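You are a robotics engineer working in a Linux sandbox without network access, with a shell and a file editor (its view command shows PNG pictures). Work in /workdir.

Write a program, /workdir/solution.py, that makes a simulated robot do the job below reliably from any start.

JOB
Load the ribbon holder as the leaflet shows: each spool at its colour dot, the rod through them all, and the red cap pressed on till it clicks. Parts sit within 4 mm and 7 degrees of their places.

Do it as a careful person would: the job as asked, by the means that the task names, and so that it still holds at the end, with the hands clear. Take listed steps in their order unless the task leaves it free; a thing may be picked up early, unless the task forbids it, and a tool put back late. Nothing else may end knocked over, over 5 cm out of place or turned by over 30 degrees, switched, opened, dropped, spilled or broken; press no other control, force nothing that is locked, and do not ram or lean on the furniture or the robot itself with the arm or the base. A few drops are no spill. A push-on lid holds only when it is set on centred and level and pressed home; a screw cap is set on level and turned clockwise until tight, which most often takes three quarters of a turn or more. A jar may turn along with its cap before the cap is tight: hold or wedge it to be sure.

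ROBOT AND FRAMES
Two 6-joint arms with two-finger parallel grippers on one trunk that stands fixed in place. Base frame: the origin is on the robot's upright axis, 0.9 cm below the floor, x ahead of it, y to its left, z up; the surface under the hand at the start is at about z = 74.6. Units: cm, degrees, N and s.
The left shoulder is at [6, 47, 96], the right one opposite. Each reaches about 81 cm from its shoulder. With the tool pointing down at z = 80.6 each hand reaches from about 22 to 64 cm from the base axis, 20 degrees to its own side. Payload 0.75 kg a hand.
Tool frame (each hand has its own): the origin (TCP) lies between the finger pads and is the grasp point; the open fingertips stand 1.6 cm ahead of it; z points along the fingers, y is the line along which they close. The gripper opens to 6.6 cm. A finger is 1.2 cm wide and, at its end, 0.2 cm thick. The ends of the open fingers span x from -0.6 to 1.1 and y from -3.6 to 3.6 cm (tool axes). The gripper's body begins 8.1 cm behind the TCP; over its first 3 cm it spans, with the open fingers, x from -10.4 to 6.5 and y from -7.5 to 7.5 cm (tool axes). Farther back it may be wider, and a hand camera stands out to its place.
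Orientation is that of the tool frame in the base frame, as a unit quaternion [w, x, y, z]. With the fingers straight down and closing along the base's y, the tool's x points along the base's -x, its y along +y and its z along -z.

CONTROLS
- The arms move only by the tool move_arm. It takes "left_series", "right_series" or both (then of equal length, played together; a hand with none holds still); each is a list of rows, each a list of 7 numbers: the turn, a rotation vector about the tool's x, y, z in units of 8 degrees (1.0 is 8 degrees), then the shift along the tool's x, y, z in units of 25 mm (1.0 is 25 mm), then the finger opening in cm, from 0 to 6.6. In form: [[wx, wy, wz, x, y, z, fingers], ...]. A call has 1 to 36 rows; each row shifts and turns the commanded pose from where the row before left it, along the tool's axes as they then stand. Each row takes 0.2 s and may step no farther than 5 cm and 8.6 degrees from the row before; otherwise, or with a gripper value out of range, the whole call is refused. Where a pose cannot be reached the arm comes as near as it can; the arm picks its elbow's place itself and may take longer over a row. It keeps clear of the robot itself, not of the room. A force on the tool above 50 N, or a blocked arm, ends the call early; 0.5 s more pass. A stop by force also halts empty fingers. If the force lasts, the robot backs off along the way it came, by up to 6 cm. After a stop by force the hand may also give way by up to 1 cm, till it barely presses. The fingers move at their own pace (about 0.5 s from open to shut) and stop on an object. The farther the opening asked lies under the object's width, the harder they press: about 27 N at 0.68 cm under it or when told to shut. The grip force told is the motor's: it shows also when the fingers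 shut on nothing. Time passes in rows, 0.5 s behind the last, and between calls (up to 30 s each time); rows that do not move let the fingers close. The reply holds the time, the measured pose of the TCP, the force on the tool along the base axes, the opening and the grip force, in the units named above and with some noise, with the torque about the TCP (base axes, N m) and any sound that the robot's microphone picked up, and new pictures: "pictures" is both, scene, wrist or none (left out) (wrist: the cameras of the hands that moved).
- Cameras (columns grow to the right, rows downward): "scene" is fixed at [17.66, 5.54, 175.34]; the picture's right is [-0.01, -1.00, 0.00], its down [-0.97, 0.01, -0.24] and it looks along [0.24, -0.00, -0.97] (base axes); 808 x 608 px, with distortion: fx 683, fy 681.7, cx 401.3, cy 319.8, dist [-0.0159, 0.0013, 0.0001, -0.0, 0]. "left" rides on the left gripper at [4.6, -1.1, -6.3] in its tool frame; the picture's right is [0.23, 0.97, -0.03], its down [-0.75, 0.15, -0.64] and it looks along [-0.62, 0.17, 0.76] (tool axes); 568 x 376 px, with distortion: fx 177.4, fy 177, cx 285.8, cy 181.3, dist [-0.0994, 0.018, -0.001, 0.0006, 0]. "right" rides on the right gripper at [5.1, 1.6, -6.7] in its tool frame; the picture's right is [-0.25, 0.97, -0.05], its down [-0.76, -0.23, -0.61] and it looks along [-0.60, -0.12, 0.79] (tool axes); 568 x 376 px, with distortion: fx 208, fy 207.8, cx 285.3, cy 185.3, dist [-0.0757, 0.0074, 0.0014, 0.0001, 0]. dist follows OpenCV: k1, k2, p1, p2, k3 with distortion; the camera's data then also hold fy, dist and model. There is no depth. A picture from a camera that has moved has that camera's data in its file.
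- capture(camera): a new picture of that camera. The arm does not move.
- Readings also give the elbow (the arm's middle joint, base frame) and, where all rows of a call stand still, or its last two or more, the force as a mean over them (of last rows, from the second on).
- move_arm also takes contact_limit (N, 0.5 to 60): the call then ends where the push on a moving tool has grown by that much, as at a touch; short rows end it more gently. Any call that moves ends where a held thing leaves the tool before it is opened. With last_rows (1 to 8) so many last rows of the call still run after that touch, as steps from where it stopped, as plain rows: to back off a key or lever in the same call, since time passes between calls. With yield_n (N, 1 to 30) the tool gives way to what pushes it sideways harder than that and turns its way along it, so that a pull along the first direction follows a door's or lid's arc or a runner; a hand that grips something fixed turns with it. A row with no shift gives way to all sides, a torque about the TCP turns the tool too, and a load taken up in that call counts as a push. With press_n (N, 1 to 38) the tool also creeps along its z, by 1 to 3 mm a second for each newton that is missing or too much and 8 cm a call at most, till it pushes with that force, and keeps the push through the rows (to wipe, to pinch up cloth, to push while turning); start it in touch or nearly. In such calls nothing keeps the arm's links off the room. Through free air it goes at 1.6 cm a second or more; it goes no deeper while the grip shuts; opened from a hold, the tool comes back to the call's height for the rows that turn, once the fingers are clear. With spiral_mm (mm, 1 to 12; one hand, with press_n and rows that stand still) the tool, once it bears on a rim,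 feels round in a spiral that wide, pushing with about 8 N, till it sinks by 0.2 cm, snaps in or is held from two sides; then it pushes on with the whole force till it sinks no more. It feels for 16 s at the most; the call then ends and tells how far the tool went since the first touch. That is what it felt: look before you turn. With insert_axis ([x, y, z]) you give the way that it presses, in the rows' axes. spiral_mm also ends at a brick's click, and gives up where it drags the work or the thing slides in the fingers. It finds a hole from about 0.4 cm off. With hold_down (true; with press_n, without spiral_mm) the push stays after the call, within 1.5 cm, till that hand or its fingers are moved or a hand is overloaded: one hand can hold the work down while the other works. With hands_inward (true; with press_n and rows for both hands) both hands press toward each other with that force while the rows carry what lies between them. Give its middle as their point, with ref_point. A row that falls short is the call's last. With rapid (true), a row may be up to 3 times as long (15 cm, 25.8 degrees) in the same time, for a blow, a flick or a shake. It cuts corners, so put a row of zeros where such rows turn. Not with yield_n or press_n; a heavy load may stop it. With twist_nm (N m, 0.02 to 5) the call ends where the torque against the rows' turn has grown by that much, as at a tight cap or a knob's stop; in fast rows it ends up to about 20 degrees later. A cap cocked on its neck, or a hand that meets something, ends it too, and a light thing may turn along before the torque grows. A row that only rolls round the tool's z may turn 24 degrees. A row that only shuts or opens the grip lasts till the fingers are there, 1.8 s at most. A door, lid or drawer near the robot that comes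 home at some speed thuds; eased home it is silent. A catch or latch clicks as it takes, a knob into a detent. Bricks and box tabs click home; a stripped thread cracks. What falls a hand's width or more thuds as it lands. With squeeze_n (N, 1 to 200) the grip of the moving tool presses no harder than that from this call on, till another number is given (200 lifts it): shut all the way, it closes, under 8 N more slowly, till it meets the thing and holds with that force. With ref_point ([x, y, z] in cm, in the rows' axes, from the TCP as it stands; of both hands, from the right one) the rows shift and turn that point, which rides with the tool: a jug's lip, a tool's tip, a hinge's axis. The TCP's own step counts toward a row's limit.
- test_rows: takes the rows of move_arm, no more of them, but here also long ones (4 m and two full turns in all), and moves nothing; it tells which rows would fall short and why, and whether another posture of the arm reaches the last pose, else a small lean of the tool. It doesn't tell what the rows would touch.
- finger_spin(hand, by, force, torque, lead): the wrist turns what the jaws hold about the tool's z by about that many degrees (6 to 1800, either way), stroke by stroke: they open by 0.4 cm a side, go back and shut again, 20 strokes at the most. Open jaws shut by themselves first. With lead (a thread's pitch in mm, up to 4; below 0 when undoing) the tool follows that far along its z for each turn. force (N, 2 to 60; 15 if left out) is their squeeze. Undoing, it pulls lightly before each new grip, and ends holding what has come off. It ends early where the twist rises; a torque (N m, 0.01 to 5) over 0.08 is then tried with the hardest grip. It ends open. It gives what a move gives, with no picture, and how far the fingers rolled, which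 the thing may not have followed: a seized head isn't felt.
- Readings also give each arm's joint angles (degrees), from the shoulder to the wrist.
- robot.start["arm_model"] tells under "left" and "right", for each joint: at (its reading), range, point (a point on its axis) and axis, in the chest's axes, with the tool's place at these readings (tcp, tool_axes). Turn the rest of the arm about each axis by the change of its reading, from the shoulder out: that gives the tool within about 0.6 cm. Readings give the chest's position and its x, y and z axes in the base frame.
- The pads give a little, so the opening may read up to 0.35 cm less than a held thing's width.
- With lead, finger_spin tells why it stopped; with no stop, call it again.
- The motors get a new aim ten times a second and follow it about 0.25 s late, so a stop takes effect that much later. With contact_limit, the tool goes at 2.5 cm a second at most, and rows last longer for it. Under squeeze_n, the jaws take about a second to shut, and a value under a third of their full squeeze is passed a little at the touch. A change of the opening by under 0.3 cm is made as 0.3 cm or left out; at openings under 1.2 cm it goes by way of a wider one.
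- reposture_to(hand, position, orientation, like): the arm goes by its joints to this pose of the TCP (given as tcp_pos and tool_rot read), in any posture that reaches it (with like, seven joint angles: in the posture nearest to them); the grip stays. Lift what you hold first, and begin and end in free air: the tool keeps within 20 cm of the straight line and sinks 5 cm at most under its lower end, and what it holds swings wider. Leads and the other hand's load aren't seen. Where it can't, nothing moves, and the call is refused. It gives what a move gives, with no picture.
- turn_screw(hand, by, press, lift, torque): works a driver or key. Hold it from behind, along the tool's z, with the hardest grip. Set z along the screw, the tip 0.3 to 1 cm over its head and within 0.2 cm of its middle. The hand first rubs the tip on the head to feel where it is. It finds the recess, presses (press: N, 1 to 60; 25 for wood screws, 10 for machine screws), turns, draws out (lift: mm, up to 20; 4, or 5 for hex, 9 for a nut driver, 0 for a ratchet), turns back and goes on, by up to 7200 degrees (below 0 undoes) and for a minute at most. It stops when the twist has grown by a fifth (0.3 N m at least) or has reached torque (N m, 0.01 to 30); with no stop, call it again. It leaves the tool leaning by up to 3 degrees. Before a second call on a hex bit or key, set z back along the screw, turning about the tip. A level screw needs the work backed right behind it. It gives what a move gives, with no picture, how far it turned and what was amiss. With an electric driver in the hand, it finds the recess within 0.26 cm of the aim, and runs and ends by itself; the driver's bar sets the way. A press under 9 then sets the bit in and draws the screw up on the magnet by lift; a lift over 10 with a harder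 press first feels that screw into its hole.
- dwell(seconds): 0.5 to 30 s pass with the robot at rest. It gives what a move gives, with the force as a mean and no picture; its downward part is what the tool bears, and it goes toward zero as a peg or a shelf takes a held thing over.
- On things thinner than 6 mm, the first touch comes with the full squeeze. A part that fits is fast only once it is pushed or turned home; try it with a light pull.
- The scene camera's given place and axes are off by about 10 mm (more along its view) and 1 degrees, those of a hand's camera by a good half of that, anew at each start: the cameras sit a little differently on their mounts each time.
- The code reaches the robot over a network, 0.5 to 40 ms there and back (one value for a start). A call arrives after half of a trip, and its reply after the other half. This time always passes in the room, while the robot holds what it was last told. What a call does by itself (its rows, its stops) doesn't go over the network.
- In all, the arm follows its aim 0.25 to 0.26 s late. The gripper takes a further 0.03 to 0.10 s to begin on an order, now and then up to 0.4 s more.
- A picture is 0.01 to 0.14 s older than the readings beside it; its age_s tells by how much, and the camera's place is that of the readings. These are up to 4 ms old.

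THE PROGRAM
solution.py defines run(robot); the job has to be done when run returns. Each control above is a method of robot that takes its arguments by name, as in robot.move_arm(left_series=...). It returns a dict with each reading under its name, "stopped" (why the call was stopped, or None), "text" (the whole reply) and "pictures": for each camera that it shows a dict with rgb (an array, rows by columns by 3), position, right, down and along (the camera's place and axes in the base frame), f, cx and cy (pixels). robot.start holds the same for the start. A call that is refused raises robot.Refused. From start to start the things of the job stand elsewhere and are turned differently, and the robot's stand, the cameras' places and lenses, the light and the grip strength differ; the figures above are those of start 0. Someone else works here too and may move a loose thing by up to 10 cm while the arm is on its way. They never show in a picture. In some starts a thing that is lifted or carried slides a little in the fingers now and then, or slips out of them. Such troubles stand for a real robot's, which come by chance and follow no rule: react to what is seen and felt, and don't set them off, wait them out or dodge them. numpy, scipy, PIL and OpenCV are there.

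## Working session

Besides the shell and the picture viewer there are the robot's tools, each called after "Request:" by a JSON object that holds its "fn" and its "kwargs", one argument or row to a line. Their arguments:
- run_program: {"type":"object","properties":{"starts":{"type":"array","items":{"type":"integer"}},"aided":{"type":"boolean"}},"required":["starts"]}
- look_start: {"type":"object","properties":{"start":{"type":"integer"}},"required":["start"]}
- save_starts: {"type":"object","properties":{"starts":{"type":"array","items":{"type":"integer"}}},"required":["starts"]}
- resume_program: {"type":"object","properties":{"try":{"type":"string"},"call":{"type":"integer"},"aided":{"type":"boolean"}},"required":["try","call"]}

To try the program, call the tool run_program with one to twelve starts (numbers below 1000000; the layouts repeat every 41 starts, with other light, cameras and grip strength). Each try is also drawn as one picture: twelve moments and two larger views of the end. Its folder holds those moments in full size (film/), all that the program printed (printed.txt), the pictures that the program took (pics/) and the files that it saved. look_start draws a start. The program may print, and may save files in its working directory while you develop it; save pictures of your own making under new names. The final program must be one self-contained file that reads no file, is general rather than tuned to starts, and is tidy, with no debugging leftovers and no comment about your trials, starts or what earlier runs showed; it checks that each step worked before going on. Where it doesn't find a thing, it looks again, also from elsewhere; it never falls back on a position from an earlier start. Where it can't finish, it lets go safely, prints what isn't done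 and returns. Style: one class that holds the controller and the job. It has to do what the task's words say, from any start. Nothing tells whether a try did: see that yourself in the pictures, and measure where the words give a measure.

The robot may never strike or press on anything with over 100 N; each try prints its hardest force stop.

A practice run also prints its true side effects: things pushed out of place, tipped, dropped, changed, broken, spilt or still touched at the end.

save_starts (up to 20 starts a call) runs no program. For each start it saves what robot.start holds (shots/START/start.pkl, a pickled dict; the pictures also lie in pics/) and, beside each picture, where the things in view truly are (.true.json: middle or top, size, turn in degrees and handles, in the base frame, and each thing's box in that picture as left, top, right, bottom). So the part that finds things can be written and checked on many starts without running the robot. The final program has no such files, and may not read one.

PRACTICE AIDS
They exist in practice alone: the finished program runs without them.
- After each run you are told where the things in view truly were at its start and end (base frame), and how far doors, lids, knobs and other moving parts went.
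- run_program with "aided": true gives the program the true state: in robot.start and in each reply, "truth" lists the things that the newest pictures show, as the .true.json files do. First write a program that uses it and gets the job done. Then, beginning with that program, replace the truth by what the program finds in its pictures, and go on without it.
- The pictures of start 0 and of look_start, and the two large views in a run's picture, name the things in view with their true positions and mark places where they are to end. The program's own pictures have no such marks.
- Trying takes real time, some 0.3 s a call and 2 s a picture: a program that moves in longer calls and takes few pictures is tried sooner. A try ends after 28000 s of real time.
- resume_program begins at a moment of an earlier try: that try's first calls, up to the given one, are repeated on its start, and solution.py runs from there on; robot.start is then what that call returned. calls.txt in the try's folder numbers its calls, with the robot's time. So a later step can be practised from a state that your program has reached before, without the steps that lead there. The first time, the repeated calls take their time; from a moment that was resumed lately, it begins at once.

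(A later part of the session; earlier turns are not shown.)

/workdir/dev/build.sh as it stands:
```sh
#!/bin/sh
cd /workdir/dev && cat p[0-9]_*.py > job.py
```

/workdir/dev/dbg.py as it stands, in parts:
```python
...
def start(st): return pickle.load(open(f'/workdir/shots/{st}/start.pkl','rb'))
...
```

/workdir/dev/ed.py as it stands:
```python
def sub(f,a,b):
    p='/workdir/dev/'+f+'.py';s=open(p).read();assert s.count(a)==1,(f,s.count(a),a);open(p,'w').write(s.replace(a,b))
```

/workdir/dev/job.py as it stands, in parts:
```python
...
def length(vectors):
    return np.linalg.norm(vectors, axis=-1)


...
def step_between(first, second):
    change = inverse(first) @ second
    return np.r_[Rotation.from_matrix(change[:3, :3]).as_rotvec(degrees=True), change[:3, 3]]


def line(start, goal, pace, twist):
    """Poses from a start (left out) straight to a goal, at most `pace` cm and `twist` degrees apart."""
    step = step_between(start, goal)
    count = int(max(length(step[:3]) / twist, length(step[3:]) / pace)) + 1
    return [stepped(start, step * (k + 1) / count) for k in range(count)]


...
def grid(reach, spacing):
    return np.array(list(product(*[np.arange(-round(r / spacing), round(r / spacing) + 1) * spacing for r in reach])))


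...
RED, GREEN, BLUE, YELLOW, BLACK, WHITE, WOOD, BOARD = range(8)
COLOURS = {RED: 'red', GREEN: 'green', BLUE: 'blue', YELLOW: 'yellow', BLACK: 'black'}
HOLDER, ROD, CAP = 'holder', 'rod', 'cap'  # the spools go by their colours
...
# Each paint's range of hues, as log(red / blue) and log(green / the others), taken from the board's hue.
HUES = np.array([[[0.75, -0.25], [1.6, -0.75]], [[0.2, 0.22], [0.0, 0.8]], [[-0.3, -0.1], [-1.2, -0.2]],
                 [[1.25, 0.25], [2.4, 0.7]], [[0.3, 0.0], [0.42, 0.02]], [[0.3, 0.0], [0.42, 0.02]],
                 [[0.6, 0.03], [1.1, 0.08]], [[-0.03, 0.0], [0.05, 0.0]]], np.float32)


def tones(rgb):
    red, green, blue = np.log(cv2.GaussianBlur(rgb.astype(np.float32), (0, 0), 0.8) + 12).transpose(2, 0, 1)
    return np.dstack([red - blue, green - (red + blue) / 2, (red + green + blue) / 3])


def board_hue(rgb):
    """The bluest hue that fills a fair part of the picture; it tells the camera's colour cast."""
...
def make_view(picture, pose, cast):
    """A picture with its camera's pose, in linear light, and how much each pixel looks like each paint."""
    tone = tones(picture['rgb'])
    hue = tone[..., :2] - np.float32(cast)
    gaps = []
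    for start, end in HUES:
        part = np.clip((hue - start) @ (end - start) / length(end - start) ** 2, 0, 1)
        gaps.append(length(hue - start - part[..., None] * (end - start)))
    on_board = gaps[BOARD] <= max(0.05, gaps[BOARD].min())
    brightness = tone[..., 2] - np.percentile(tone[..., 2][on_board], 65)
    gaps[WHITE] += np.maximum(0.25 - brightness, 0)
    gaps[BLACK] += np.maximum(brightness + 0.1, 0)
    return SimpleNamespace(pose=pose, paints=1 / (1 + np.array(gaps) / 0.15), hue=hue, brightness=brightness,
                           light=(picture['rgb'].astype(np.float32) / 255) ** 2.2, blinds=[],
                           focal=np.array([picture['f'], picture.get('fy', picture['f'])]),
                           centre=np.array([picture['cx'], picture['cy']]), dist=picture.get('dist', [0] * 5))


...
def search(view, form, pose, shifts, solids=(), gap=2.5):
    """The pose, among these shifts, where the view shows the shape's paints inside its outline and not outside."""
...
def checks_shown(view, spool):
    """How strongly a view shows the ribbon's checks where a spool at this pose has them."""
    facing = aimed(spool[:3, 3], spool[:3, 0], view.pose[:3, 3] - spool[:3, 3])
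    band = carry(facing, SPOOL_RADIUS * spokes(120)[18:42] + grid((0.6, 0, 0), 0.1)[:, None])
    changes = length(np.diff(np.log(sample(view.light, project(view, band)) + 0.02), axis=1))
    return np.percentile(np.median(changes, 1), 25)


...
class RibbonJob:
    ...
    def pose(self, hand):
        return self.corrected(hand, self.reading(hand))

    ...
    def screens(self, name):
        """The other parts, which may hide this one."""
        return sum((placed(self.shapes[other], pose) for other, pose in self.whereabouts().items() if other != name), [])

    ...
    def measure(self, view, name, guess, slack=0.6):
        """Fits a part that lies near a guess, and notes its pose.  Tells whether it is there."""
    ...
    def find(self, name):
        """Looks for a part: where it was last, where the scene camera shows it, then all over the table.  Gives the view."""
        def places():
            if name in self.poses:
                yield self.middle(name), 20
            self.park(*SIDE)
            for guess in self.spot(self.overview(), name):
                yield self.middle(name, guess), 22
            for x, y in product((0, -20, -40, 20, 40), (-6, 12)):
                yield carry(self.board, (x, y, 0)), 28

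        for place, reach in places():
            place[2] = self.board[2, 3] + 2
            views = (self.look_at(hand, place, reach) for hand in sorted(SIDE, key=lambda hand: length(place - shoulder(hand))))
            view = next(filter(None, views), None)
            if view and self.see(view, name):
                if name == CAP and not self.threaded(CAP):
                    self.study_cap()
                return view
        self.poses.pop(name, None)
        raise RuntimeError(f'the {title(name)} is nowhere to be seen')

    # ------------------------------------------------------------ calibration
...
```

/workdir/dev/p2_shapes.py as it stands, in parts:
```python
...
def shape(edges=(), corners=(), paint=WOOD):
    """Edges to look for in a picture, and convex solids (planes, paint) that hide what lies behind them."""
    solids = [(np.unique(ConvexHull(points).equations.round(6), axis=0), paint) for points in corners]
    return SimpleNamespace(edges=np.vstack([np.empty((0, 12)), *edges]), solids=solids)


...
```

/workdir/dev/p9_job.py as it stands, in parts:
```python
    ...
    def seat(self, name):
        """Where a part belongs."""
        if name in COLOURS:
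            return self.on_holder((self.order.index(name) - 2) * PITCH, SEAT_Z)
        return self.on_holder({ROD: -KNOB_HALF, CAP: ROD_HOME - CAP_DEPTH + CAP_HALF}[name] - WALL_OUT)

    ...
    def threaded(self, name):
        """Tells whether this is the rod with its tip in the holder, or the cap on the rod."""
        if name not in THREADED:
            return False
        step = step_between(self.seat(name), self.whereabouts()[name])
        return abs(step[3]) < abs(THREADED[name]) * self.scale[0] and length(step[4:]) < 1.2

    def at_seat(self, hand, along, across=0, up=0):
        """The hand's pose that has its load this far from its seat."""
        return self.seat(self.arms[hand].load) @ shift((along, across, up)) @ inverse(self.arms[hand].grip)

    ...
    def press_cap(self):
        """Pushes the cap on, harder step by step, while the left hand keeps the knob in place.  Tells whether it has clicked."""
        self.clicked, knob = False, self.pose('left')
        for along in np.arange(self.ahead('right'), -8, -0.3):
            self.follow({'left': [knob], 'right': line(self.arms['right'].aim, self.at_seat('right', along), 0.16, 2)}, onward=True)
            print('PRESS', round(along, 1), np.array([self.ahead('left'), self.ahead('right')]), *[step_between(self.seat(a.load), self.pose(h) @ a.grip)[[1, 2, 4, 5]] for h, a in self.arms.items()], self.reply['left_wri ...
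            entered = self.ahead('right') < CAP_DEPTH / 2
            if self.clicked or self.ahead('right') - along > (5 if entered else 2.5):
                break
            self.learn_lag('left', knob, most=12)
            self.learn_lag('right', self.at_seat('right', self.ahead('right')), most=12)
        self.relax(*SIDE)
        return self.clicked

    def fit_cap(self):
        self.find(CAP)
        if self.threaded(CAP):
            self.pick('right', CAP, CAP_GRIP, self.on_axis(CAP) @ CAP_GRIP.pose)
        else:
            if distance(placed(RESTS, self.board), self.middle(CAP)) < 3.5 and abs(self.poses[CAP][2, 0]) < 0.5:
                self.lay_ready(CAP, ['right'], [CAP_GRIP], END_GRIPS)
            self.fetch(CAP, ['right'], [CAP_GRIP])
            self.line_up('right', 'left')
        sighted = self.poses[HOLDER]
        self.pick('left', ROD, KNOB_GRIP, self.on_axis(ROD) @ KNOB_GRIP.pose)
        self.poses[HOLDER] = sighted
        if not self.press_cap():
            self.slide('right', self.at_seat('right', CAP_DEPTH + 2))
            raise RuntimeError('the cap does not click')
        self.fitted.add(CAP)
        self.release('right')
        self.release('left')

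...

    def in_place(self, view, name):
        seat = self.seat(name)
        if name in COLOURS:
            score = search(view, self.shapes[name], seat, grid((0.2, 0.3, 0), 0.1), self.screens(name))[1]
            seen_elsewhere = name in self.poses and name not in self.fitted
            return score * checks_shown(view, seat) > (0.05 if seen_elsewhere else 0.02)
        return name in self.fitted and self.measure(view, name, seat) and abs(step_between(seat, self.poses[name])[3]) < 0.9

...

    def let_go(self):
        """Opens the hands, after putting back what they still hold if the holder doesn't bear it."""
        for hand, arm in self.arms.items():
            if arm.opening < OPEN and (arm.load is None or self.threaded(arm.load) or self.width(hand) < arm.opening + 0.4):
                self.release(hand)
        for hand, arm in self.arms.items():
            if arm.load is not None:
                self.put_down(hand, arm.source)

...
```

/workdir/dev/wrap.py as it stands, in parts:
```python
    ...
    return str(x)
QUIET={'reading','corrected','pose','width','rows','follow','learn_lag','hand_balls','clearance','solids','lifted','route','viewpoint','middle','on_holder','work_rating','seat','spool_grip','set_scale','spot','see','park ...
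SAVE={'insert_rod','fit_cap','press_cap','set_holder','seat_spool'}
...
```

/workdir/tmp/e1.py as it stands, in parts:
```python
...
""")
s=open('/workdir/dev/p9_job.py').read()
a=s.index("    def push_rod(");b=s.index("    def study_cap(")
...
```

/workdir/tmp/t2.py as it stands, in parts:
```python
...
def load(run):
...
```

```bash
cd /workdir && cat dev/p4_spot.py; ls shots | wc -l; python3 -c "
import json;print(json.load(open('shots/2/pics/000_scene.true.json'))['things'][:2])"
```

```text
# ---------------------------------------------------------------- first guesses, from plan views of the table

CELL = 0.25
GROUND = (grid((40, 75, 0), CELL) + 50 * X).reshape(round(80 / CELL) + 1, -1, 3)
SPOOL_SLANTS = [turn(heading * Z) @ turn(pitch * Y)
                for heading, pitch in [(0, -90), *product(range(0, 360, 30), (-60, -30)), *product(range(0, 180, 15), [0])]]
CAP_SLANTS = [turn(90 * Y), turn(-90 * Y), *(turn(heading * Z) for heading in range(0, 360, 15))]


def plan_view(view, height):
    """The paint of each cell of a level plane as the view shows it; -1 where it is hidden."""
    points = GROUND + height * Z
    pixels = project(view, points)
    return np.where(in_sight(view, points), np.argmax([sample(paint, pixels) for paint in view.paints], 0), -1)


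def ring(inner, outer):
    radius = length(grid((outer, outer), CELL))
    return ((radius >= inner) & (radius <= outer)).astype(np.uint8).reshape(round(np.sqrt(len(radius))), -1)


def cover(mask, inner, outer):
    """The share of a ring round each cell that a mask covers."""
    return cv2.filter2D(mask.astype(np.float32), -1, ring(inner, outer) / ring(inner, outer).sum())


def cleaned(mask, gap, speck):
    closed = cv2.morphologyEx(mask.astype(np.uint8), cv2.MORPH_CLOSE, ring(0, gap))
    return cv2.morphologyEx(closed, cv2.MORPH_OPEN, ring(0, speck))


def patches(mask, plan):
    """The rectangles round a mask's patches, largest first, and how much of what borders each is the board."""
    found = []
    for contour in sorted(cv2.findContours(mask, cv2.RETR_EXTERNAL, cv2.CHAIN_APPROX_NONE)[0], key=cv2.contourArea)[:-13:-1]:
        corners = cv2.boxPoints(cv2.minAreaRect(GROUND[contour[:, 0, 1], contour[:, 0, 0], :2].astype(np.float32)))
        short, long = sorted(np.diff(corners[:3], axis=0), key=length)
        inside = cv2.drawContours(np.zeros_like(mask), [contour], 0, 1, -1)
        border = plan[(cv2.dilate(inside, ring(0, 1.5)) > cv2.dilate(inside, ring(0, 0.5))) & (plan >= 0)]
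        found.append(SimpleNamespace(place=np.r_[corners.mean(0), 0], heading=bearing(long), long=length(long),
                                     short=length(short), on_board=(border == BOARD).sum() / max(len(border), 1)))
    return found


def best_search(view, form, guesses, shifts):
    return max((search(view, form, guess, shifts) for guess in guesses), key=lambda result: result[1])[0]


def spot_holder(view, form, heights):
    """Likely poses of the holder, with its foot at one of these heights."""
    eye, level = view.pose[:3, 3], np.mean(heights)
    plan, found = plan_view(view, level + 2), []
    for patch in patches(cleaned((plan >= 0) & (plan != BOARD), 0.25, 2), plan) + patches(cleaned(plan == WOOD, 0.75, 1.25), plan):
        if 9 < patch.long < 30 and patch.short < 18 and patch.on_board > 0.5:
            place = patch.place + level * Z
            depths = np.outer((np.array(heights) - level) / (level - eye[2]), place - eye)
            guesses = [shift(place) @ turn((patch.heading + twist) * Z) for twist in range(-15, 16, 5)]
            found.append(best_search(view, form, guesses, (depths[:, None] + grid((1.6, 1.6, 0), 0.4)).reshape(-1, 3)))
    return found


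def spot_ring(view, colour, height):
    """The likely pose of a spool that lies flat: a white ring on a disc of its colour."""
    plan = plan_view(view, height + SPOOL_HALF)
    score = cover(plan == colour, 1.8, 2.4) * (cover(plan == WHITE, 1.05, 1.5) - cover(plan == WHITE, 0, 0.6))
    return [aimed(GROUND.reshape(-1, 3)[score.argmax()] + height * Z, Z, X)] if score.max() > 0.2 else []


def spot_drum(view, form, height, slants):
    """Likely poses of a spool or the cap, in one of these slants, at patches of its colour and size."""
    plan, size = plan_view(view, height), 2 * length(form.edges[:, :3]).max()
    found = [patch for patch in patches(cleaned(plan == form.solids[0][1], 0.5, 0.25), plan)
             if patch.short > 1.2 and 0.6 * size < patch.long < 1.6 * size]
    return [best_search(view, form, shift(patch.place + height * Z) @ slants, grid((1, 1, 0), 0.25) * size / 5)
            for patch in sorted(found, key=lambda patch: -patch.on_board)[:2]]


def checks_shown(view, spool):
    """How strongly a view shows the ribbon's checks where a spool at this pose has them."""
    facing = aimed(spool[:3, 3], spool[:3, 0], view.pose[:3, 3] - spool[:3, 3])
    band = carry(facing, SPOOL_RADIUS * spokes(120)[18:42] + grid((0.6, 0, 0), 0.1)[:, None])
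    changes = length(np.diff(np.log(sample(view.light, project(view, band)) + 0.02), axis=1))
    return np.percentile(np.median(changes, 1), 25)


def hole_shown(view, cap):
    """Over 0 if the view shows a dark hole where the cap has one at this pose, and under 0 if it shows a plain face."""
    rings = -CAP_HALF * X + np.array([0.05, 0.2, 0.75])[:, None, None] * spokes(12)
    brightness = sample(view.brightness, project(view, carry(cap, rings)))
    facing = np.clip(4 * unit(cap[:3, 3] - view.pose[:3, 3]) @ cap[:3, 0] - 1.2, 0, 1)
    return facing * np.clip(np.median(brightness[2]) - brightness[:2].min() - 0.2, -0.2, 0.2)


def spot_rod(view, form, height):
    plan, found = plan_view(view, height), []
    for patch in patches(cleaned(plan == WOOD, 0.25, 0), plan):
        if 14 < patch.long < 22 and 1.2 < patch.short < 6 and patch.on_board > 0.6:
            guesses = [shift(patch.place + height * Z) @ turn((patch.heading + way + twist) * Z) @ shift((KNOB_HALF - ROD_LENGTH / 2) * X)
                       for way in (0, 180) for twist in np.arange(-6, 7, 1.5)]
            found.append(best_search(view, form, guesses, grid((1.2, 1.2, 0), 0.2)))
    return found


60
[{'name': 'ribbon holder', 'centre': [50.6, -0.9, 78.7], 'size': [15.2, 7.4, 6.1], 'yaw': -84.0, 'tilt': 0, 'foot_top_z': [75.6, 81.7], 'box': [331, 193, 427, 271]}, {'name': 'red ribbon spool', 'centre': [39.9, -17.0, 76.7], 'size': [5.3, 5.3, 2.1], 'yaw': 23.0, 'tilt': 0, 'foot_top_z': [75.6, 77.7], 'box': [473, 245, 507, 279]}]
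```

```bash
cd /workdir && cat > tmp/hues.py <<'E'
import sys; sys.path.insert(0,'/workdir/dev')
from dbg import *
R=[]
for st in sorted(map(int,os.listdir('shots'))):
    S=start(st)
    for h,p in S['pictures'].items():
        cast=board_hue(p['rgb']);hue=tones(p['rgb'])[...,:2]-cast;H,W=hue.shape[:2]
        for t in json.load(open(f'shots/{st}/pics/000_{h}.true.json'))['things']:
            n=t['name'];l,a,r,b=t['box']
            if min(l,a)<=0 or r>=W-1 or b>=H-1: continue
            x=hue[a:b,l:r];c=x-[.36,.01];ang=np.degrees(np.arctan2(c[...,1],c[...,0]));sat=length(c)
            k={'rod end cap':'cap','ribbon holder':'holder','ribbon rod':'rod'}.get(n,n.split()[0])
            if k in('cap','red'): m=(ang<-4)&(ang>-70)&(sat>.4)
            elif k in('holder','rod'): m=(abs(ang)<20)&(sat>.2)
            elif k=='yellow': m=(ang>0)&(ang<40)&(sat>.8)
            elif k=='green': m=(ang>70)&(ang<160)&(sat>.25)
            elif k=='blue' and 'spool' in n: m=(x[...,0]<-.2)
            else: continue
            m=ndimage.binary_erosion(m,iterations=1)
            if m.sum()>15: R.append((st,h,k,*np.median(x[m],0),*cast))
pickle.dump(R,open('tmp/hues.pkl','wb'))
im=np.full((700,1300,3),255,np.uint8);P=lambda x,y:(int(450+x*300),int(350-y*300))
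col=dict(cap=(200,0,200),red=(0,0,255),holder=(0,90,160),rod=(120,120,120),yellow=(0,200,220),green=(0,160,0),blue=(255,0,0))
for st,h,k,x,y,*_ in R: cv2.circle(im,P(x,y),3,col[k],-1 if h!='scene' else 1)
for a in HUES: cv2.line(im,P(*a[0][:2]),P(*a[1][:2]),(0,0,0),2)
cv2.imwrite('tmp/v.png',im)
for st in (2,43,27,68,31,72): print(st,[(h,round(float(x),2),round(float(y),2)) for s,h,k,x,y,*_ in R if s==st and k=='cap'])
E
rm -f tmp/v.png; OMP_NUM_THREADS=1 python3 tmp/hues.py
```

```text
Traceback (most recent call last):
  File "/workdir/tmp/hues.py", line 9, in <module>
    n=t['name'];l,a,r,b=t['box']
                        ~^^^^^^^
KeyError: 'box'
```

View /workdir/tmp/v.png

```text
The path /workdir/tmp/v.png does not exist. Please provide a valid path.
```

```bash
cd /workdir && sed -i "s/l,a,r,b=t\['box'\]/l,a,r,b=t.get('box',[0]*4)/" tmp/hues.py; rm -f tmp/v.png; OMP_NUM_THREADS=1 python3 tmp/hues.py
```

```text
2 [('scene', 1.35, -0.28), ('right', 1.32, -0.21), ('left', 1.3, -0.3)]
43 [('scene', 1.08, -0.46), ('right', 1.15, -0.32), ('left', 1.35, -0.39)]
27 [('scene', 1.52, -0.33), ('right', 1.19, -0.21), ('left', 1.27, -0.35)]
68 [('scene', 1.2, -0.4), ('right', 1.21, -0.44), ('left', 1.28, -0.43)]
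31 [('scene', 1.26, -0.59), ('right', 1.17, -0.55), ('left', 1.13, -0.57)]
72 [('scene', 1.01, -0.47), ('right', 1.22, -0.5), ('left', 1.09, -0.52)]
```

View /workdir/tmp/v.png

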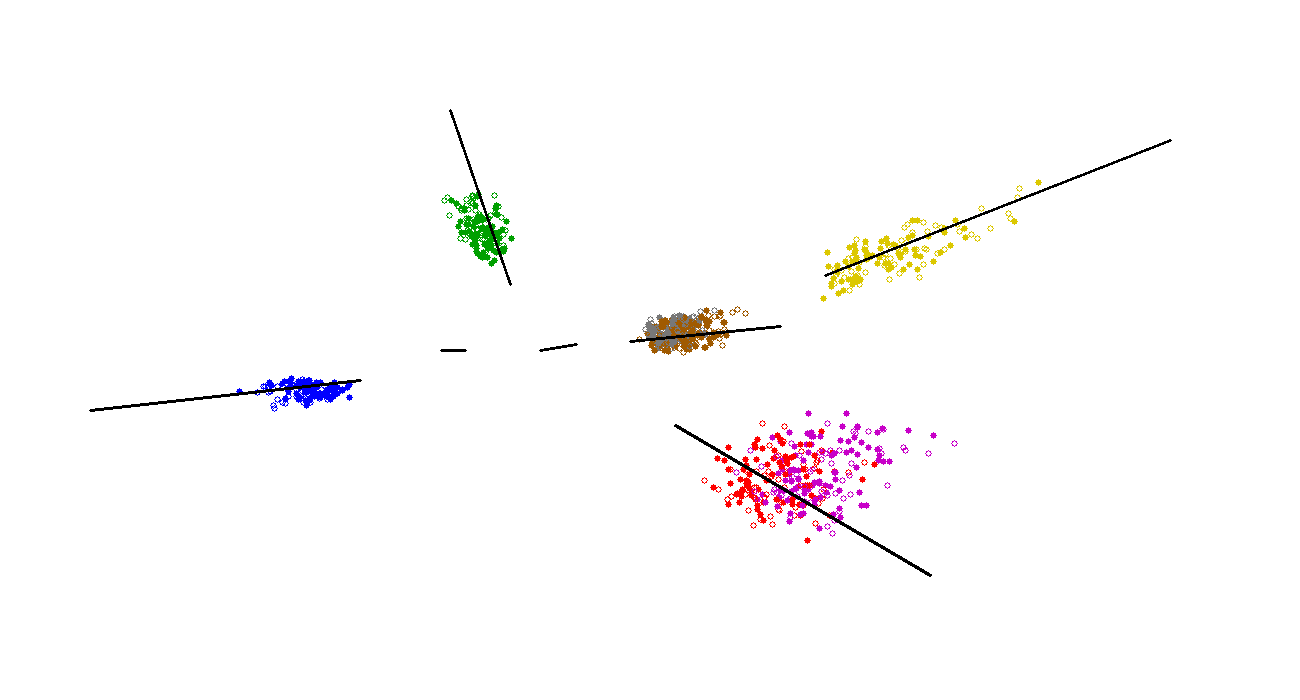

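```bash
cd /workdir && cat > tmp/e.py <<'E'
import sys; sys.path.insert(0,'/workdir/dev')
from ed import sub
sub('p3_vision','[[[0.75, -0.25], [1.6, -0.75]],','[[[0.75, -0.25], [1.6, -0.55]],')
sub('p3_vision','''[[-0.03, 0.0], [0.05, 0.0]]], np.float32)
''','''[[-0.03, 0.0], [0.05, 0.0]]], np.float32)
RED_SPREAD = 0.3  # a strong red may be anything from crimson to orange
''')
sub('p3_vision','''    for start, end in HUES:
''','''    for paint, (start, end) in enumerate(HUES):
''')
sub('p3_vision','''        gaps.append(length(hue - start - part[..., None] * (end - start)))
''','''        gaps.append(np.maximum(length(hue - start - part[..., None] * (end - start)) - part * RED_SPREAD * (paint == RED), 0))
''')
sub('p9_job','''    def at_seat(self, hand,''','''    def at_home(self, name):
        return self.threaded(name) and abs(step_between(self.seat(name), self.poses[name])[3]) < 0.9

    def at_seat(self, hand,''')
sub('p9_job','''        self.clicked, knob = False, self.pose('left')
''','''        knob = self.pose('left')
''')
sub('p9_job','''        self.find(CAP)
        if self.threaded(CAP):''','''        self.find(CAP)
        self.clicked = self.clicked and self.at_home(CAP)
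        if self.threaded(CAP):''')
s=open('/workdir/dev/p9_job.py').read()
a=s.index('    def in_place(self');b=s.index('    def let_go(self')
s=s[:a]+'''    def in_place(self, view, colour):
        """Tells whether a view shows a spool in its slot."""
        score = search(view, self.shapes[colour], self.seat(colour), grid((0.2, 0.3, 0), 0.1), self.screens(colour))[1]
        seen_elsewhere = colour in self.poses and colour not in self.fitted
        return score * checks_shown(view, self.seat(colour)) > (0.05 if seen_elsewhere else 0.02)

    def stays(self, view, name):
        """Tells whether the rod or the cap was fitted and still is, looking again if this view doesn't show it."""
        if name in self.fitted:
            if not self.measure(view, name, self.seat(name)):
                self.find(name)
            if not self.at_home(name):
                self.fitted.remove(name)
        return name in self.fitted

    def missing(self):
        """Looks at the holder.  Gives the parts that are not in their places, in the order in which they go in."""
        view = self.find(HOLDER)
        self.poses.update({name: self.seat(name) for name in self.fitted})
        if not self.stays(view, CAP) and not self.stays(view, ROD):
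            self.fitted = {colour for colour in COLOURS if self.in_place(view, colour)}
        return [name for name in (*(self.order[slot] for slot in (0, 4, 2, 1, 3)), ROD, CAP) if name not in self.fitted]

'''+s[b:]
open('/workdir/dev/p9_job.py','w').write(s)
sub('p6_look','''        self.poses.pop(name, None)
        raise''','''        self.poses.pop(name, None)
        self.fitted.discard(name)
        raise''')
E
python3 tmp/e.py && sh dev/build.sh; sed -i "s/'check_free','in_place'/'check_free','in_place','at_home'/" dev/wrap.py; sed -n 1,110p runs/012_start9/log.txt | cut -c1-190
```

```text
[0] run()
  [0] work()
    [0] survey()
      [0] find_camera(left)
        fit 1 c1 x 73 0.87 at [ 0.14 -0.34 -0.38] ax 0.1/0.0 d [-0.09 -0.01  0.14  0.14 -0.34 -0.38] 
      [1] find_camera(right)
        fit 2 c2 x 82 0.98 at [-0.45 -0.39  0.42] ax -0.1/-0.0 d [ 0.11  0.   -0.13 -0.45 -0.39  0.42] 
      [2] circle_holder()
        [4] first_sight()
          [4] travel(right,[ 38. -24. 101.]) ..5 miss [ 0.   -0.09  0.09] [-0.28  0.49  0.48] F [-6.0, -4.0, -1.6]
          fit 3 c6 holder 189 0.89 at [52.25 -6.35 69.24] ax -80.5/-1.2 d [ 0.81  1.15 -1.03 -1.32  0.86 -2.26] err [ 0.45  2.25 -0.98] true yaw -84.0 tilt 0
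        first_sight -> .
        [6] find_board(.)
        [6] look_at(right,[52.25 -6.35 71.24],27,-90,-35,0)
          [6] travel(right,[ 55.92 -13.55  89.05]) ..7 miss [-0.03  0.01 -0.37] [ 0.48 -0.87 -0.7 ] F [-13.2, -6.2, 0.0]
        fit 4 c8 holder 218 0.96 at [51.52 -8.26 69.52] ax -80.9/-1.8 d [ 0.93  1.83 -0.45  1.76 -1.03  0.29] err [-0.28  0.34 -0.69] true yaw -84.0 tilt 0
        [8] adjust(.)
           0.9386279668365117 [0. 0. 0. 0. 0. 0.] [ 0.05 -0.09  0.62 -1.88 -1.26  3.2 ] [52.22 -9.42 70.58]
        [8] look_at(right,[52.22 -9.42 72.58],21,-130,-45,0)
          [8] travel(right,[ 51.14 -17.35  83.45]) ..9 miss [ 0.09 -0.15  0.08] [-0.79 -0.02  1.1 ] F [8.1, 3.2, -4.5]
        fit 5 c10 holder 205 0.99 at [51.92 -8.77 69.36] ax -83.3/0.5 d [ 0.22 -0.52  0.22 -0.67 -0.22 -1.23] err [ 0.12 -0.17 -0.86] true yaw -84.0 tilt 0
        [10] adjust(.)
           0.9330303503456926 [0. 0. 0. 0. 0. 0.] [-0.   -0.07  0.41 -1.69 -1.1   3.3 ] [52.18 -9.42 70.96]
        [10] look_at(right,[52.18 -9.42 72.96],19,-90,-50,0)
          [10] travel(right,[ 54.13 -16.98  81.38]) ..11 miss [-0.28 -0.02 -0.11] [ 0.45 -0.44 -0.63] F [-9.9, -2.9, 2.6]
        fit 6 c12 holder 206 0.98 at [51.94 -8.76 69.53] ax -83.5/0.3 d [ 0.21 -0.28  0.   -0.69 -0.17 -1.44] err [ 0.14 -0.16 -0.69] true yaw -84.0 tilt 0
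        [12] adjust(.)
           0.9330276217989119 [0. 0. 0. 0. 0. 0.] [-0.   -0.08  0.44 -1.6  -0.99  3.24] [52.12 -9.39 70.96]
        [12] look_at(right,[52.12 -9.39 72.96],20,-80,-20,-12)
          [12] travel(right,[ 54.66 -11.32  85.03]) ..13 miss [ 0.1  -0.13  0.01] [ 0.15 -0.29  0.14] F [-15.3, -8.4, -1.1]
        fit 7 c14 holder 209 0.95 at [52.01 -9.18 69.38] ax -83.7/0.0 d [ 0.08 -0.04 -0.27 -0.23 -0.08 -1.58] err [ 0.21 -0.58 -0.84] true yaw -84.0 tilt 0
        [14] adjust(.)
           0.9369930346906417 [0. 0. 0. 0. 0. 0.] [-0.    0.06  0.31 -1.55 -0.93  3.14] [52.17 -9.28 70.8 ]
        [14] look_at(right,[52.17 -9.28 72.8 ],21,-30,-25,0)
          [14] travel(right,[ 54.38 -11.98  85.84]) ..15 miss [-0.06  0.26  0.09] [-0.25  1.17 -0.03] F [-16.0, -7.8, 0.2]
        fit 8 c16 holder 188 0.96 at [52.08 -9.14 69.33] ax -83.6/0.3 d [-0.03 -0.33 -0.13 -0.15 -0.07 -1.47] err [ 0.28 -0.54 -0.89] true yaw -84.0 tilt 0
        [16] adjust(.)
           0.9382110721924175 [0. 0. 0. 0. 0. 0.] [-0.    0.15  0.24 -1.47 -0.88  2.96] [52.15 -9.22 70.76]
        [16] look_at(right,[52.15 -9.22 72.76],23,20,5,0)
          [16] travel(right,[47.19 -8.03 87.41]) ..17 miss [-0.08 -0.08 -0.29] [ 0.6  -0.74 -1.01] F [12.5, 12.1, -1.1]
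        fit 9 c18 holder 226 0.99 at [52.48 -9.23 69.65] ax -83.3/0.3 d [-0.14 -0.32 -0.02  0.04  0.33 -1.11] err [ 0.68 -0.63 -0.57] true yaw -84.0 tilt 0
        [18] adjust(.)
           0.9423110699195851 [0. 0. 0. 0. 0. 0.] [-0.    0.12  0.25 -1.45 -0.89  2.89] [52.1  -9.17 70.72]
        [18] look_at(right,[52.1  -9.17 72.72],24,60,20,0)
          [18] travel(right,[ 45.2  -15.05  86.54]) ..19 miss [0.04 0.05 0.36] [-0.18 -0.49  0.85] F [8.1, 6.5, -2.3]
        fit 10 c20 holder 223 0.98 at [52.26 -9.02 69.89] ax -83.6/0.3 d [ 0.27 -0.26 -0.37 -0.12  0.18 -0.83] err [ 0.46 -0.42 -0.33] true yaw -84.0 tilt 0
        [20] adjust(.)
           0.9487458433031306 [0. 0. 0. 0. 0. 0.] [-0.    0.23  0.05 -1.41 -0.87  2.89] [52.1  -9.12 70.61]
        [20] look_at(left,[52.1  -9.12 72.61],27,90,-35,0)
          [20] travel(left,[52.4  -1.15 90.79]) ..22 miss [-0.06 -0.36  0.24] [-0.15  0.78 -0.51] F [-15.0, 12.6, -0.7]
        fit 11 c23 holder 194 0.96 at [51.73 -9.22 69.44] ax -81.1/-0.2 d [-0.54  0.2   2.25  0.06 -0.38 -1.17] err [-0.07 -0.62 -0.77] true yaw -84.0 tilt 0
        [23] adjust(.)
           0.947640168580036 [-0.19  0.32  0.05  0.79 -0.   -2.35] [ 0.37  0.19  0.07 -1.41 -0.81  2.82] [51.82 -8.83 70.67]
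        [23] look_at(left,[51.82 -8.83 72.67],21,130,-45,0)
          [23] travel(left,[49.77 -0.83 83.82]) ..24 miss [ 0.06  0.23 -0.37] [-0.02 -0.46  0.39] F [10.7, -8.5, -5.2]
        fit 12 c25 holder 202 0.97 at [51.79 -8.95 69.43] ax -82.7/0.0 d [-0.21 -0.01  0.14  0.11 -0.04 -1.24] err [-0.01 -0.35 -0.78] true yaw -84.0 tilt 0
        [25] adjust(.)
           0.9495632400928942 [-0.13  0.52 -0.53  0.49  0.32 -2.14] [ 0.41  0.16  0.07 -1.41 -0.82  2.92] [51.81 -8.79 70.66]
        [25] look_at(left,[51.81 -8.79 72.66],19,90,-50,0)
          [25] travel(left,[53.06 -0.73 81.32]) ..26 miss [-0.22 -0.14  0.25] [-0.37  0.3  -0.09] F [-14.3, 10.0, 3.3]
        fit 13 c27 holder 204 0.96 at [51.6  -9.01 69.34] ax -82.8/-0.4 d [-0.33  0.42  0.06  0.19 -0.24 -1.32] err [-0.2  -0.41 -0.88] true yaw -84.0 tilt 0
        [27] adjust(.)
           0.952561798565314 [-0.21  0.42 -0.51  0.73  0.46 -2.51] [ 0.45  0.13  0.06 -1.41 -0.87  3.05] [51.82 -8.73 70.61]
        [27] look_at(left,[51.82 -8.73 72.61],20,80,-20,12)
      ~[28] ribbon holder [51.8, -8.6, 73.2] -> [58.3, -7.1, 73.2] yaw -84.0 tilt 0
          [27] travel(left,[51.49 -3.76 84.5 ]) ..28 miss [ 0.25  0.12 -0.04] [ 0.53 -0.52  0.33] F [-14.6, 14.5, 0.8]
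        fit 14 c29 holder 15 0.07 at [51.65 -9.23 69.52] ax -82.3/-0.1 d [-0.01  0.07  0.68  0.47 -0.23 -1.09] err [-6.65 -2.13 -0.69] true yaw -84.0 tilt 0
        [29] look_at(left,[51.82 -8.73 72.61],21,30,-25,0)
          [29] travel(left,[50.27 -3.43 85.34]) ..30 miss [-0.1   0.09 -0.37] [ 0.56  0.31 -0.85] F [8.9, -7.5, -3.7]
        fit 15 c31 holder 17 0.08 at [51.46 -8.26 70.57] ax -82.6/0.1 d [ 0.03 -0.08  0.43 -0.51 -0.29 -0.05] err [-6.84 -1.16  0.35] true yaw -84.0 tilt 0
        [31] look_at(left,[51.82 -8.73 72.61],23,-20,5,0)
          [31] travel(left,[42.64 -7.31 85.47]) ..32 miss [0.37 0.09 0.67] [-1.03 -0.9   0.25] F [-6.1, 11.4, -0.3]
        fit 16 c33 holder 218 0.95 at [58.31 -7.52 70.22] ax -82.6/0.4 d [ 0.93 -0.37  0.45 -0.41  6.59 -0.39] err [ 0.01 -0.42  0.  ] true yaw -84.0 tilt 0
        [33] adjust(.)
           0.9378574772349808 [ 0.21  0.63 -0.64  0.95 -0.06 -2.17] [ 0.34  0.21  0.05 -1.45 -0.75  2.78] [51.82 -8.91 70.89]
        [33] look_at(left,[51.82 -8.91 72.89],24,-60,20,0)
          [33] travel(left,[45.84 -2.43 87.26]) ..34 miss [-0.05 -0.09 -0.35] [ 0.87 -0.33 -0.95] F [11.6, -15.8, -2.2]
        fit 17 c35 holder 223 0.97 at [58.37 -8.25 69.9 ] ax -83.3/1.7 d [ 0.08 -1.66 -0.46  0.16  6.58 -0.99] err [ 0.07 -1.15 -0.32] true yaw -84.0 tilt 0
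        [35] adjust(.)
           0.9298049052267858 [ 0.54  0.67 -0.62  1.17 -0.38 -1.88] [ 0.26  0.23  0.05 -1.47 -0.7   2.71] [51.85 -9.03 71.07]
        [35] look_at(right,[51.85 -9.03 73.07],22,-90,-35,0)
          [35] travel(right,[ 54.44 -14.93  86.06]) ..37 miss [-0.01  0.18  0.06] [-0.16  0.38  0.28] F [-11.5, -4.2, 1.2]
        fit 18 c38 holder 0 0.00 at [51.85 -9.03 71.07] ax -82.8/0.0 d [ 0.  0. -0. -0.  0.  0.] err [-6.45 -1.93  0.85] true yaw -84.0 tilt 0
RAISED the views of the holder disagree in circle_holder
Trouble: the views of the holder disagree.
  [38] work()
    [38] survey()
      [38] find_camera(left)
        fit 19 c39 x 83 0.99 at [ 0.15 -0.33 -0.41] ax 0.1/0.0 d [-0.11 -0.01  0.13  0.15 -0.33 -0.41] 
      [39] find_camera(right)
        fit 20 c40 x 78 0.93 at [-0.48 -0.37  0.45] ax -0.0/0.0 d [ 0.02 -0.01 -0.03 -0.48 -0.37  0.45] 
      [40] circle_holder()
        [42] first_sight()
          [42] travel(right,[ 38. -24. 101.]) ..43 miss [ 0.11  0.01 -0.07] [-0.16 -0.04  0.01] F [-3.7, -3.4, -1.5]
          fit 21 c44 holder 211 0.96 at [58.6  -6.55 69.59] ax -82.5/-0.1 d [ 0.19  0.06 -2.39 -0.15  0.24 -0.41] err [ 0.3   0.55 -0.63] true yaw -84.0 tilt 0
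        first_sight -> .
        [44] find_board(.)
        [44] look_at(right,[58.6  -6.55 71.59],27,-90,-35,0)
          [44] travel(right,[ 60.25 -14.45  89.39]) ..45 miss [-0.03 -0.38 -0.22] [ 0.56 -1.11 -0.57] F [-13.6, -6.7, -0.7]
        fit 22 c46 holder 194 0.93 at [58.31 -7.15 69.19] ax -82.6/1.1 d [ 0.54 -1.13 -0.08  0.56 -0.36 -0.4 ] err [ 0.01 -0.05 -1.02] true yaw -84.0 tilt 0
        [46] adjust(.)
           0.9877731364129249 [0. 0. 0. 0. 0. 0.] [-0.   -0.28  0.71 -0.66 -0.31  2.06] [57.85 -6.94 69.99]
        [46] look_at(right,[57.85 -6.94 71.99],21,-130,-45,0)
          [46] travel(right,[ 56.75 -14.87  82.84]) ..48 miss [-0.09 -0.   -0.15] [-0.47 -0.08  0.74] F [12.0, 3.6, -4.0]
        fit 23 c49 holder 202 0.98 at [58.19 -6.93 69.78] ax -82.5/0.0 d [-0.01 -0.02 -0.22  0.04  0.34 -0.21] err [-0.11  0.17 -0.44] true yaw -84.0 tilt 0
        [49] adjust(.)
           0.9891915450490175 [0. 0. 0. 0. 0. 0.] [ 0.   -0.15  0.6  -0.81 -0.4   2.27] [58.08 -6.98 69.91]
        [49] look_at(right,[58.08 -6.98 71.91],19,-90,-50,0)
          [49] travel(right,[ 60.01 -14.55  80.31]) ..50 miss [ 0.01 -0.08  0.09] [ 0.41 -0.31 -0.98] F [-14.6, -3.2, 3.8]
        fit 24 c51 holder 206 0.98 at [58.12 -7.01 69.86] ax -82.5/-0.5 d [ 0.36  0.54  0.01  0.04  0.04 -0.04] err [-0.18  0.09 -0.35] true yaw -84.0 tilt 0
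```

```bash
cd /workdir && cat dev/p7_calib.py dev/p8_grip.py
```

```text
    # ------------------------------------------------------------ calibration

    def find_camera(self, hand):
        """Finds where a hand's camera sits from where it sees the fingertips."""
        picture = self.picture(hand)
        view = make_view(picture, inverse(self.reading(hand)) @ camera_pose(picture), self.casts[hand])
        fingers = shape([finger_shape(self.width(hand)).edges])
        start, _ = search(view, fingers, np.eye(4), grid((1.9, 1.3, 1.9), 0.16))
        found = fit([view], fingers, np.eye(4), np.repeat([0.2, 1], 3), reaches=(5, 3, 2), start=start)
        if self.arms[hand].mount is None or found.share > 0.85:
            self.arms[hand].mount = inverse(found.pose) @ view.pose

    def rough_holder(self, view, guess):
        """Notes in a view where it shows the holder, whose size is not known yet.  Tells whether it does."""
        start, _ = search(view, self.shapes[HOLDER], guess, grid((3, 3, 1.8), 0.3))
        found = fit([view], self.shapes[HOLDER], guess, np.array([3, 3, 5, 2, 2, 3, 0.04]), (), (12, 8, 8, 5, 5, 3, 2), start)
        view.stretch = length(found.pose[:3, 0])
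        view.holder = found.pose @ np.diag([1 / view.stretch, 1, 1, 1])
        return found.share > 0.7 and found.count > 120

    def first_sight(self):
        """Finds the holder, and with it the table's height, from well above the table."""
        for (x, y), hand in product(((38, 24), (38, 12), (34, 34), (28, 20)), ('right', 'left')):
            self.travel(hand, tool((x, y * SIDE[hand], 101), 100 * SIDE[hand], -38))
            view = self.look(hand)
            if any(self.rough_holder(view, guess) for guess in spot_holder(view, self.shapes[HOLDER], np.arange(64, 87, 1.5))):
                self.poses[HOLDER] = shift(view.holder[:3, 3]) @ turn(bearing(view.holder[:3, 0]) * Z)
                return view
        raise RuntimeError('the holder is nowhere to be seen')

    def adjust(self, views):
        """Finds the joints' offsets, the holder's pose and its size that best explain these views of it.

        A view that disagrees with the others counts for little.  Gives the size, as a factor on the shape's.
        """
        guess = self.poses[HOLDER]
        seen = [(view.hand, joints_of_pose(view.hand, view.reading), inverse(view.holder) @ view.pose) for view in views]

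        def unpack(values):
            return dict(zip(SIDE, values[:12].reshape(2, 6))), stepped(guess, np.r_[0, 0, values[12:16]]), 1 + values[16] / 50

        def misses(values):
            offsets, holder, size = unpack(values)
            errors = []
            for hand, joints, camera in seen:
                camera = holder @ shift((size - 1) * camera[:3, 3]) @ camera
                error = step_between(camera, pose_of_joints(hand, joints + offsets[hand]) @ self.arms[hand].mount)
                error /= np.repeat([0.4, 0.15], 3)
                errors.append(error / (1 + (length(error) / 5) ** 2) ** 0.25)
            return np.concatenate([*errors, values[:12] / np.tile([1, 1, 1, 2, 2, 2], 2), values[12:16] / 10, values[16:] / 2])

        offsets, self.poses[HOLDER], size = unpack(least_squares(misses, np.zeros(17), ftol=1e-4, max_nfev=20).x)
        for hand, arm in self.arms.items():
            arm.aim = pose_of_joints(hand, joints_of_pose(hand, arm.aim) + offsets[hand] - arm.offset)
            arm.offset = offsets[hand]
        for view in views:
            change = self.corrected(view.hand, view.reading) @ self.arms[view.hand].mount @ inverse(view.pose)
            view.pose, view.holder, view.blinds = change @ view.pose, change @ view.holder, placed(SimpleNamespace(solids=view.blinds), change)
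        return size

    def find_board(self, views):
        """The board's pose: x along it to the robot's right, y toward the leaflet."""
        holder = self.poses[HOLDER]
        plans = np.array([plan_view(view, holder[2, 3]) for view in views])
        blue = (plans == BOARD).sum(0) > 0.5 * (plans == WHITE).sum(0)
        patch = patches(cleaned(blue, 2, 1.5), plans[0])[0]
        self.board = shift(patch.place + holder[2, 3] * Z) @ turn((patch.heading % 180 - 180) * Z)
        self.leaflet = placed(LEAFLET, self.board)

    def read_dots(self, views):
        """The dots' colours from the knob's end, and the half turn, if any, that puts them on the holder's -y."""
        spots = np.array([dot_place(slot) for slot in range(5)])[:, None] + grid((0.2, 0.2, 0), 0.2)
        choices = []
        for half_turn in (np.eye(4), turn(180 * Z)):
            votes = np.zeros((len(HUES), 5))
            for view in views:
                points = carry(view.holder @ half_turn, spots * self.scale)
                seen = in_sight(view, points + 0.1 * Z, placed(self.shapes[HOLDER], view.holder))
                votes += [(likeness(view, paint, project(view, points)) * seen).sum(1) for paint in range(len(HUES))]
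            votes = np.log(votes / votes.sum(0) + 1e-6)
            choices += [(votes[order, range(5)].sum(), order, half_turn) for order in permutations(COLOURS)]
        return max(choices, key=lambda choice: choice[0])[1:]

    def set_scale(self, scale):
        self.scale = scale
        forms = {HOLDER: holder_shape(self.order), ROD: ROD_SHAPE, CAP: CAP_SHAPE, **{c: spool_shape(c) for c in COLOURS}}
        self.shapes = {name: scaled(form, scale) for name, form in forms.items()}

    def circle_holder(self):
        """Views of the holder from many sides, by both hands, that agree on where it stands."""
        self.park(*SIDE)
        overview = self.overview()
        views = [self.first_sight()]
        self.find_board([overview, *views])
        stations = [(27, 90, -35, 0), (21, 130, -45, 0), (19, 90, -50, 0), (20, 80, -20, 12), (21, 30, -25, 0), (23, -20, 5, 0), (24, -60, 20, 0)]
        for hand, (reach, heading, lean, roll) in [*product(('right', 'left'), stations), ('right', (22, 90, -35, 0))]:
            view = self.look_at(hand, self.middle(HOLDER) + 2 * Z, reach, heading * SIDE[hand], lean, roll * SIDE[hand])
            if view and self.rough_holder(view, self.poses[HOLDER]):
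                views.append(view)
                self.adjust(views)
        places = np.array([view.holder[:2, 3] for view in views])
        agree = length(places - np.median(places, 0)) < 0.8
        views = list(compress(views, agree))
        if any(sum(view.hand == hand for view in views) < 5 for hand in SIDE) or views[-1].hand != 'right':
            raise RuntimeError('the views of the holder disagree')
        self.find_board([overview, *views])
        return views

    def survey(self):
        """Calibrates both arms on the holder, reads its dots and finds the other parts."""
        for hand in SIDE:
            self.find_camera(hand)
        self.set_scale(np.ones(3))
        views = self.circle_holder()
        self.set_scale(np.array([np.median([view.stretch for view in views]), 1, 1]))
        self.order, half_turn = self.read_dots(views)
        self.set_scale(self.scale)
        self.poses[HOLDER] = self.poses[HOLDER] @ half_turn
        for view in views:
            view.holder = fit([view], self.shapes[HOLDER], view.holder @ half_turn, np.repeat([3, 2], 3), reaches=(3, 2)).pose
        self.set_scale(self.scale * self.adjust(views))
        for name in [*COLOURS, ROD, CAP]:
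            if not any(self.see(view, name) for view in views[::-2]):
                self.attempt(lambda: self.find(name))

    # ------------------------------------------------------------ picking up and putting down

    def holds(self, name, pose, hands, grips):
        """For each hand and grip that can hold a part at a pose: a rating, and the tool's pose at the best turn round the part."""
        if name != HOLDER:
            pose = aimed(pose[:3, 3], pose[:3, 0], Z if abs(pose[2, 0]) < 0.95 else X)
        solids, found = self.solids(name), {}
        for hand, (index, way), spin in product(hands, enumerate(grips), range(0, 1 if name == HOLDER else 360, 10)):
            hold = pose @ turn(spin * X) @ way.pose
            if angle(hold[:3, 2], -Z) > 50 or abs(hold[2, 1]) > 0.19:
                continue
            path = [hold @ shift(-back * Z) for back in (0, 3, 6)]
            ease = min(leeway(hand, step) for step in [*path, shift(8 * Z) @ hold])
            if ease > 1:
                room = min(self.clearance(hand, step, solids, min(way.width + 1.6, OPEN)) for step in path)
                rating = min(ease / 8, room + 0.3, 1) + min(ease, 30) / 60 + min(room, 2) / 4 - 4 * abs(hold[2, 1]) - 1 - hold[2, 2]
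                rating -= sum(length(step_between(snag, hold) / np.repeat([35, 2.5], 3)) < 1 for snag in self.snags) / 2
                if room > -0.3 and rating > found.get((hand, index), [-np.inf])[0]:
                    found[hand, index] = rating, hold
        return found

    def pick(self, hand, name, way, hold):
        """Takes a part by a grip, at about the given pose of the tool, looking twice on the way."""
        arm, width = self.arms[hand], way.width * self.scale[1]
        self.poses[name], narrow = hold @ inverse(way.pose), min(width + 1.6, OPEN)
        arm.opening = OPEN if self.clearance(hand, hold @ shift(-3 * Z), self.solids(name)) > 0.4 else narrow
        self.travel(hand, hold @ shift(-6 * Z))
        hold = self.confirm(hand, name, 1.5) @ way.pose
        self.slide(hand, hold @ shift(-4.5 * Z))
        self.settle(hand, hold @ shift(-3 * Z), -1.5 * hold[:3, 2], 0.15)
        hold = self.confirm(hand, name, 0.4) @ way.pose
        arm.opening = narrow
        self.snags.append(hold)  # a hold that fails stays on this list, and others are preferred to it
        for back in (1.5, 0):
            self.slide(hand, hold @ shift(-back * Z), 0.5)
            self.check_free(hand, 0.9)
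        self.open_to(hand, max(width - 1.2, 0), 0.4)
        if not width - 0.5 < self.width(hand) < width + 0.3:
            raise RuntimeError(f'the fingers did not get the {title(name)}')
        self.snags.pop()
        miss = step_between(self.pose(hand), hold) * BETWEEN_PADS
        arm.load, arm.grip, arm.source = name, stepped(np.eye(4), miss) @ inverse(way.pose), hold

    def release(self, hand):
        """Opens the fingers and draws them back."""
        arm = self.arms[hand]
        if arm.load is not None:
            self.poses[arm.load] = self.pose(hand) @ arm.grip
        arm.load = arm.source = None
        self.open_to(hand, min(self.width(hand) + 1.6, OPEN), 0.31)
        self.slide(hand, shift(3 * Z) @ arm.aim @ shift(-2 * Z))

    def put_down(self, hand, hold):
        self.slide(hand, shift(3 * Z) @ self.arms[hand].aim)
        self.travel(hand, shift(2 * Z) @ hold)
        self.slide(hand, shift(-0.25 * Z) @ hold, 0.4)
        self.relax(hand)
        self.release(hand)

    def in_way(self, name, pose):
        """The other parts that lie too near for a part to be laid at a pose."""
        points = carry(pose, self.shapes[name].edges[::3, :3])
        return [other for other in self.poses if other != name and length(self.middle(other) - self.middle(name, pose)) < 20
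                and distance(placed(self.shapes[other], self.poses[other]), points).min() < 1.6]

    def places(self, name, headings):
        """Poses in which a part can lie on the board, clear of the rests of rod and cap; the nearest first."""
        poses, margin = [], 1 if name == HOLDER else 4
        for place, heading in product(grid((24, 12, 0), 1.5), headings):
            pose = shift(carry(self.board, place)) @ turn(heading * Z) @ LYING[name]
            points = carry(inverse(self.board) @ pose, self.shapes[name].edges[::5, :3])
            if abs(points[:, 1]).max() < 16.5 - 1.5 * margin and distance(RESTS.solids, points).min() > margin:
                poses.append(pose)
        return sorted(poses, key=lambda pose: length(self.middle(name, pose) - self.middle(name)))

    def relocate(self, name, goals, worth, grips=None):
        """Moves a part to the first of some poses that is free, well in reach and of good worth, or else to the best."""
        grips, best, move = grips or MOVING_GRIPS[name], -1, None
        here = self.holds(name, self.poses[name], SIDE, grips)
        for goal in goals:
            if best >= min(best_rating(here), 1.1):
                break
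            value = -1 if self.in_way(name, goal) else worth(goal)
            there = self.holds(name, goal, SIDE, grips) if value > best else {}
            for key in sorted(here.keys() & there.keys()):
                rating = min(value, here[key][0], there[key][0])
                if rating > best:
                    best, move = rating, (*key, here[key][1], there[key][1])
        if move is None:
            raise RuntimeError(f'the {title(name)} is out of reach')
        hand, index, start, end = move
        self.pick(hand, name, grips[index], start)
        self.put_down(hand, end)

    def lay_ready(self, name, hands, grips, moving_grips=None):
        """Lays a part where one of the hands can take it by one of the grips."""
        self.relocate(name, self.places(name, [-90]), lambda pose: best_rating(self.holds(name, pose, hands, grips)), moving_grips)
        self.find(name)

    def fetch(self, name, hands, grips):
        """Takes a part that has been found by one of the grips, in one of the hands.  Gives the hand."""
        if best_rating(self.holds(name, self.poses[name], hands, grips)) < 0:
            self.lay_ready(name, hands, grips)
        holds = self.holds(name, self.poses[name], hands, grips)
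        if not holds:
            raise RuntimeError(f'the {title(name)} cannot be gripped')
        hand, index = max(holds, key=lambda key: holds[key][0])
        self.pick(hand, name, grips[index], holds[hand, index][1])
        return hand
```

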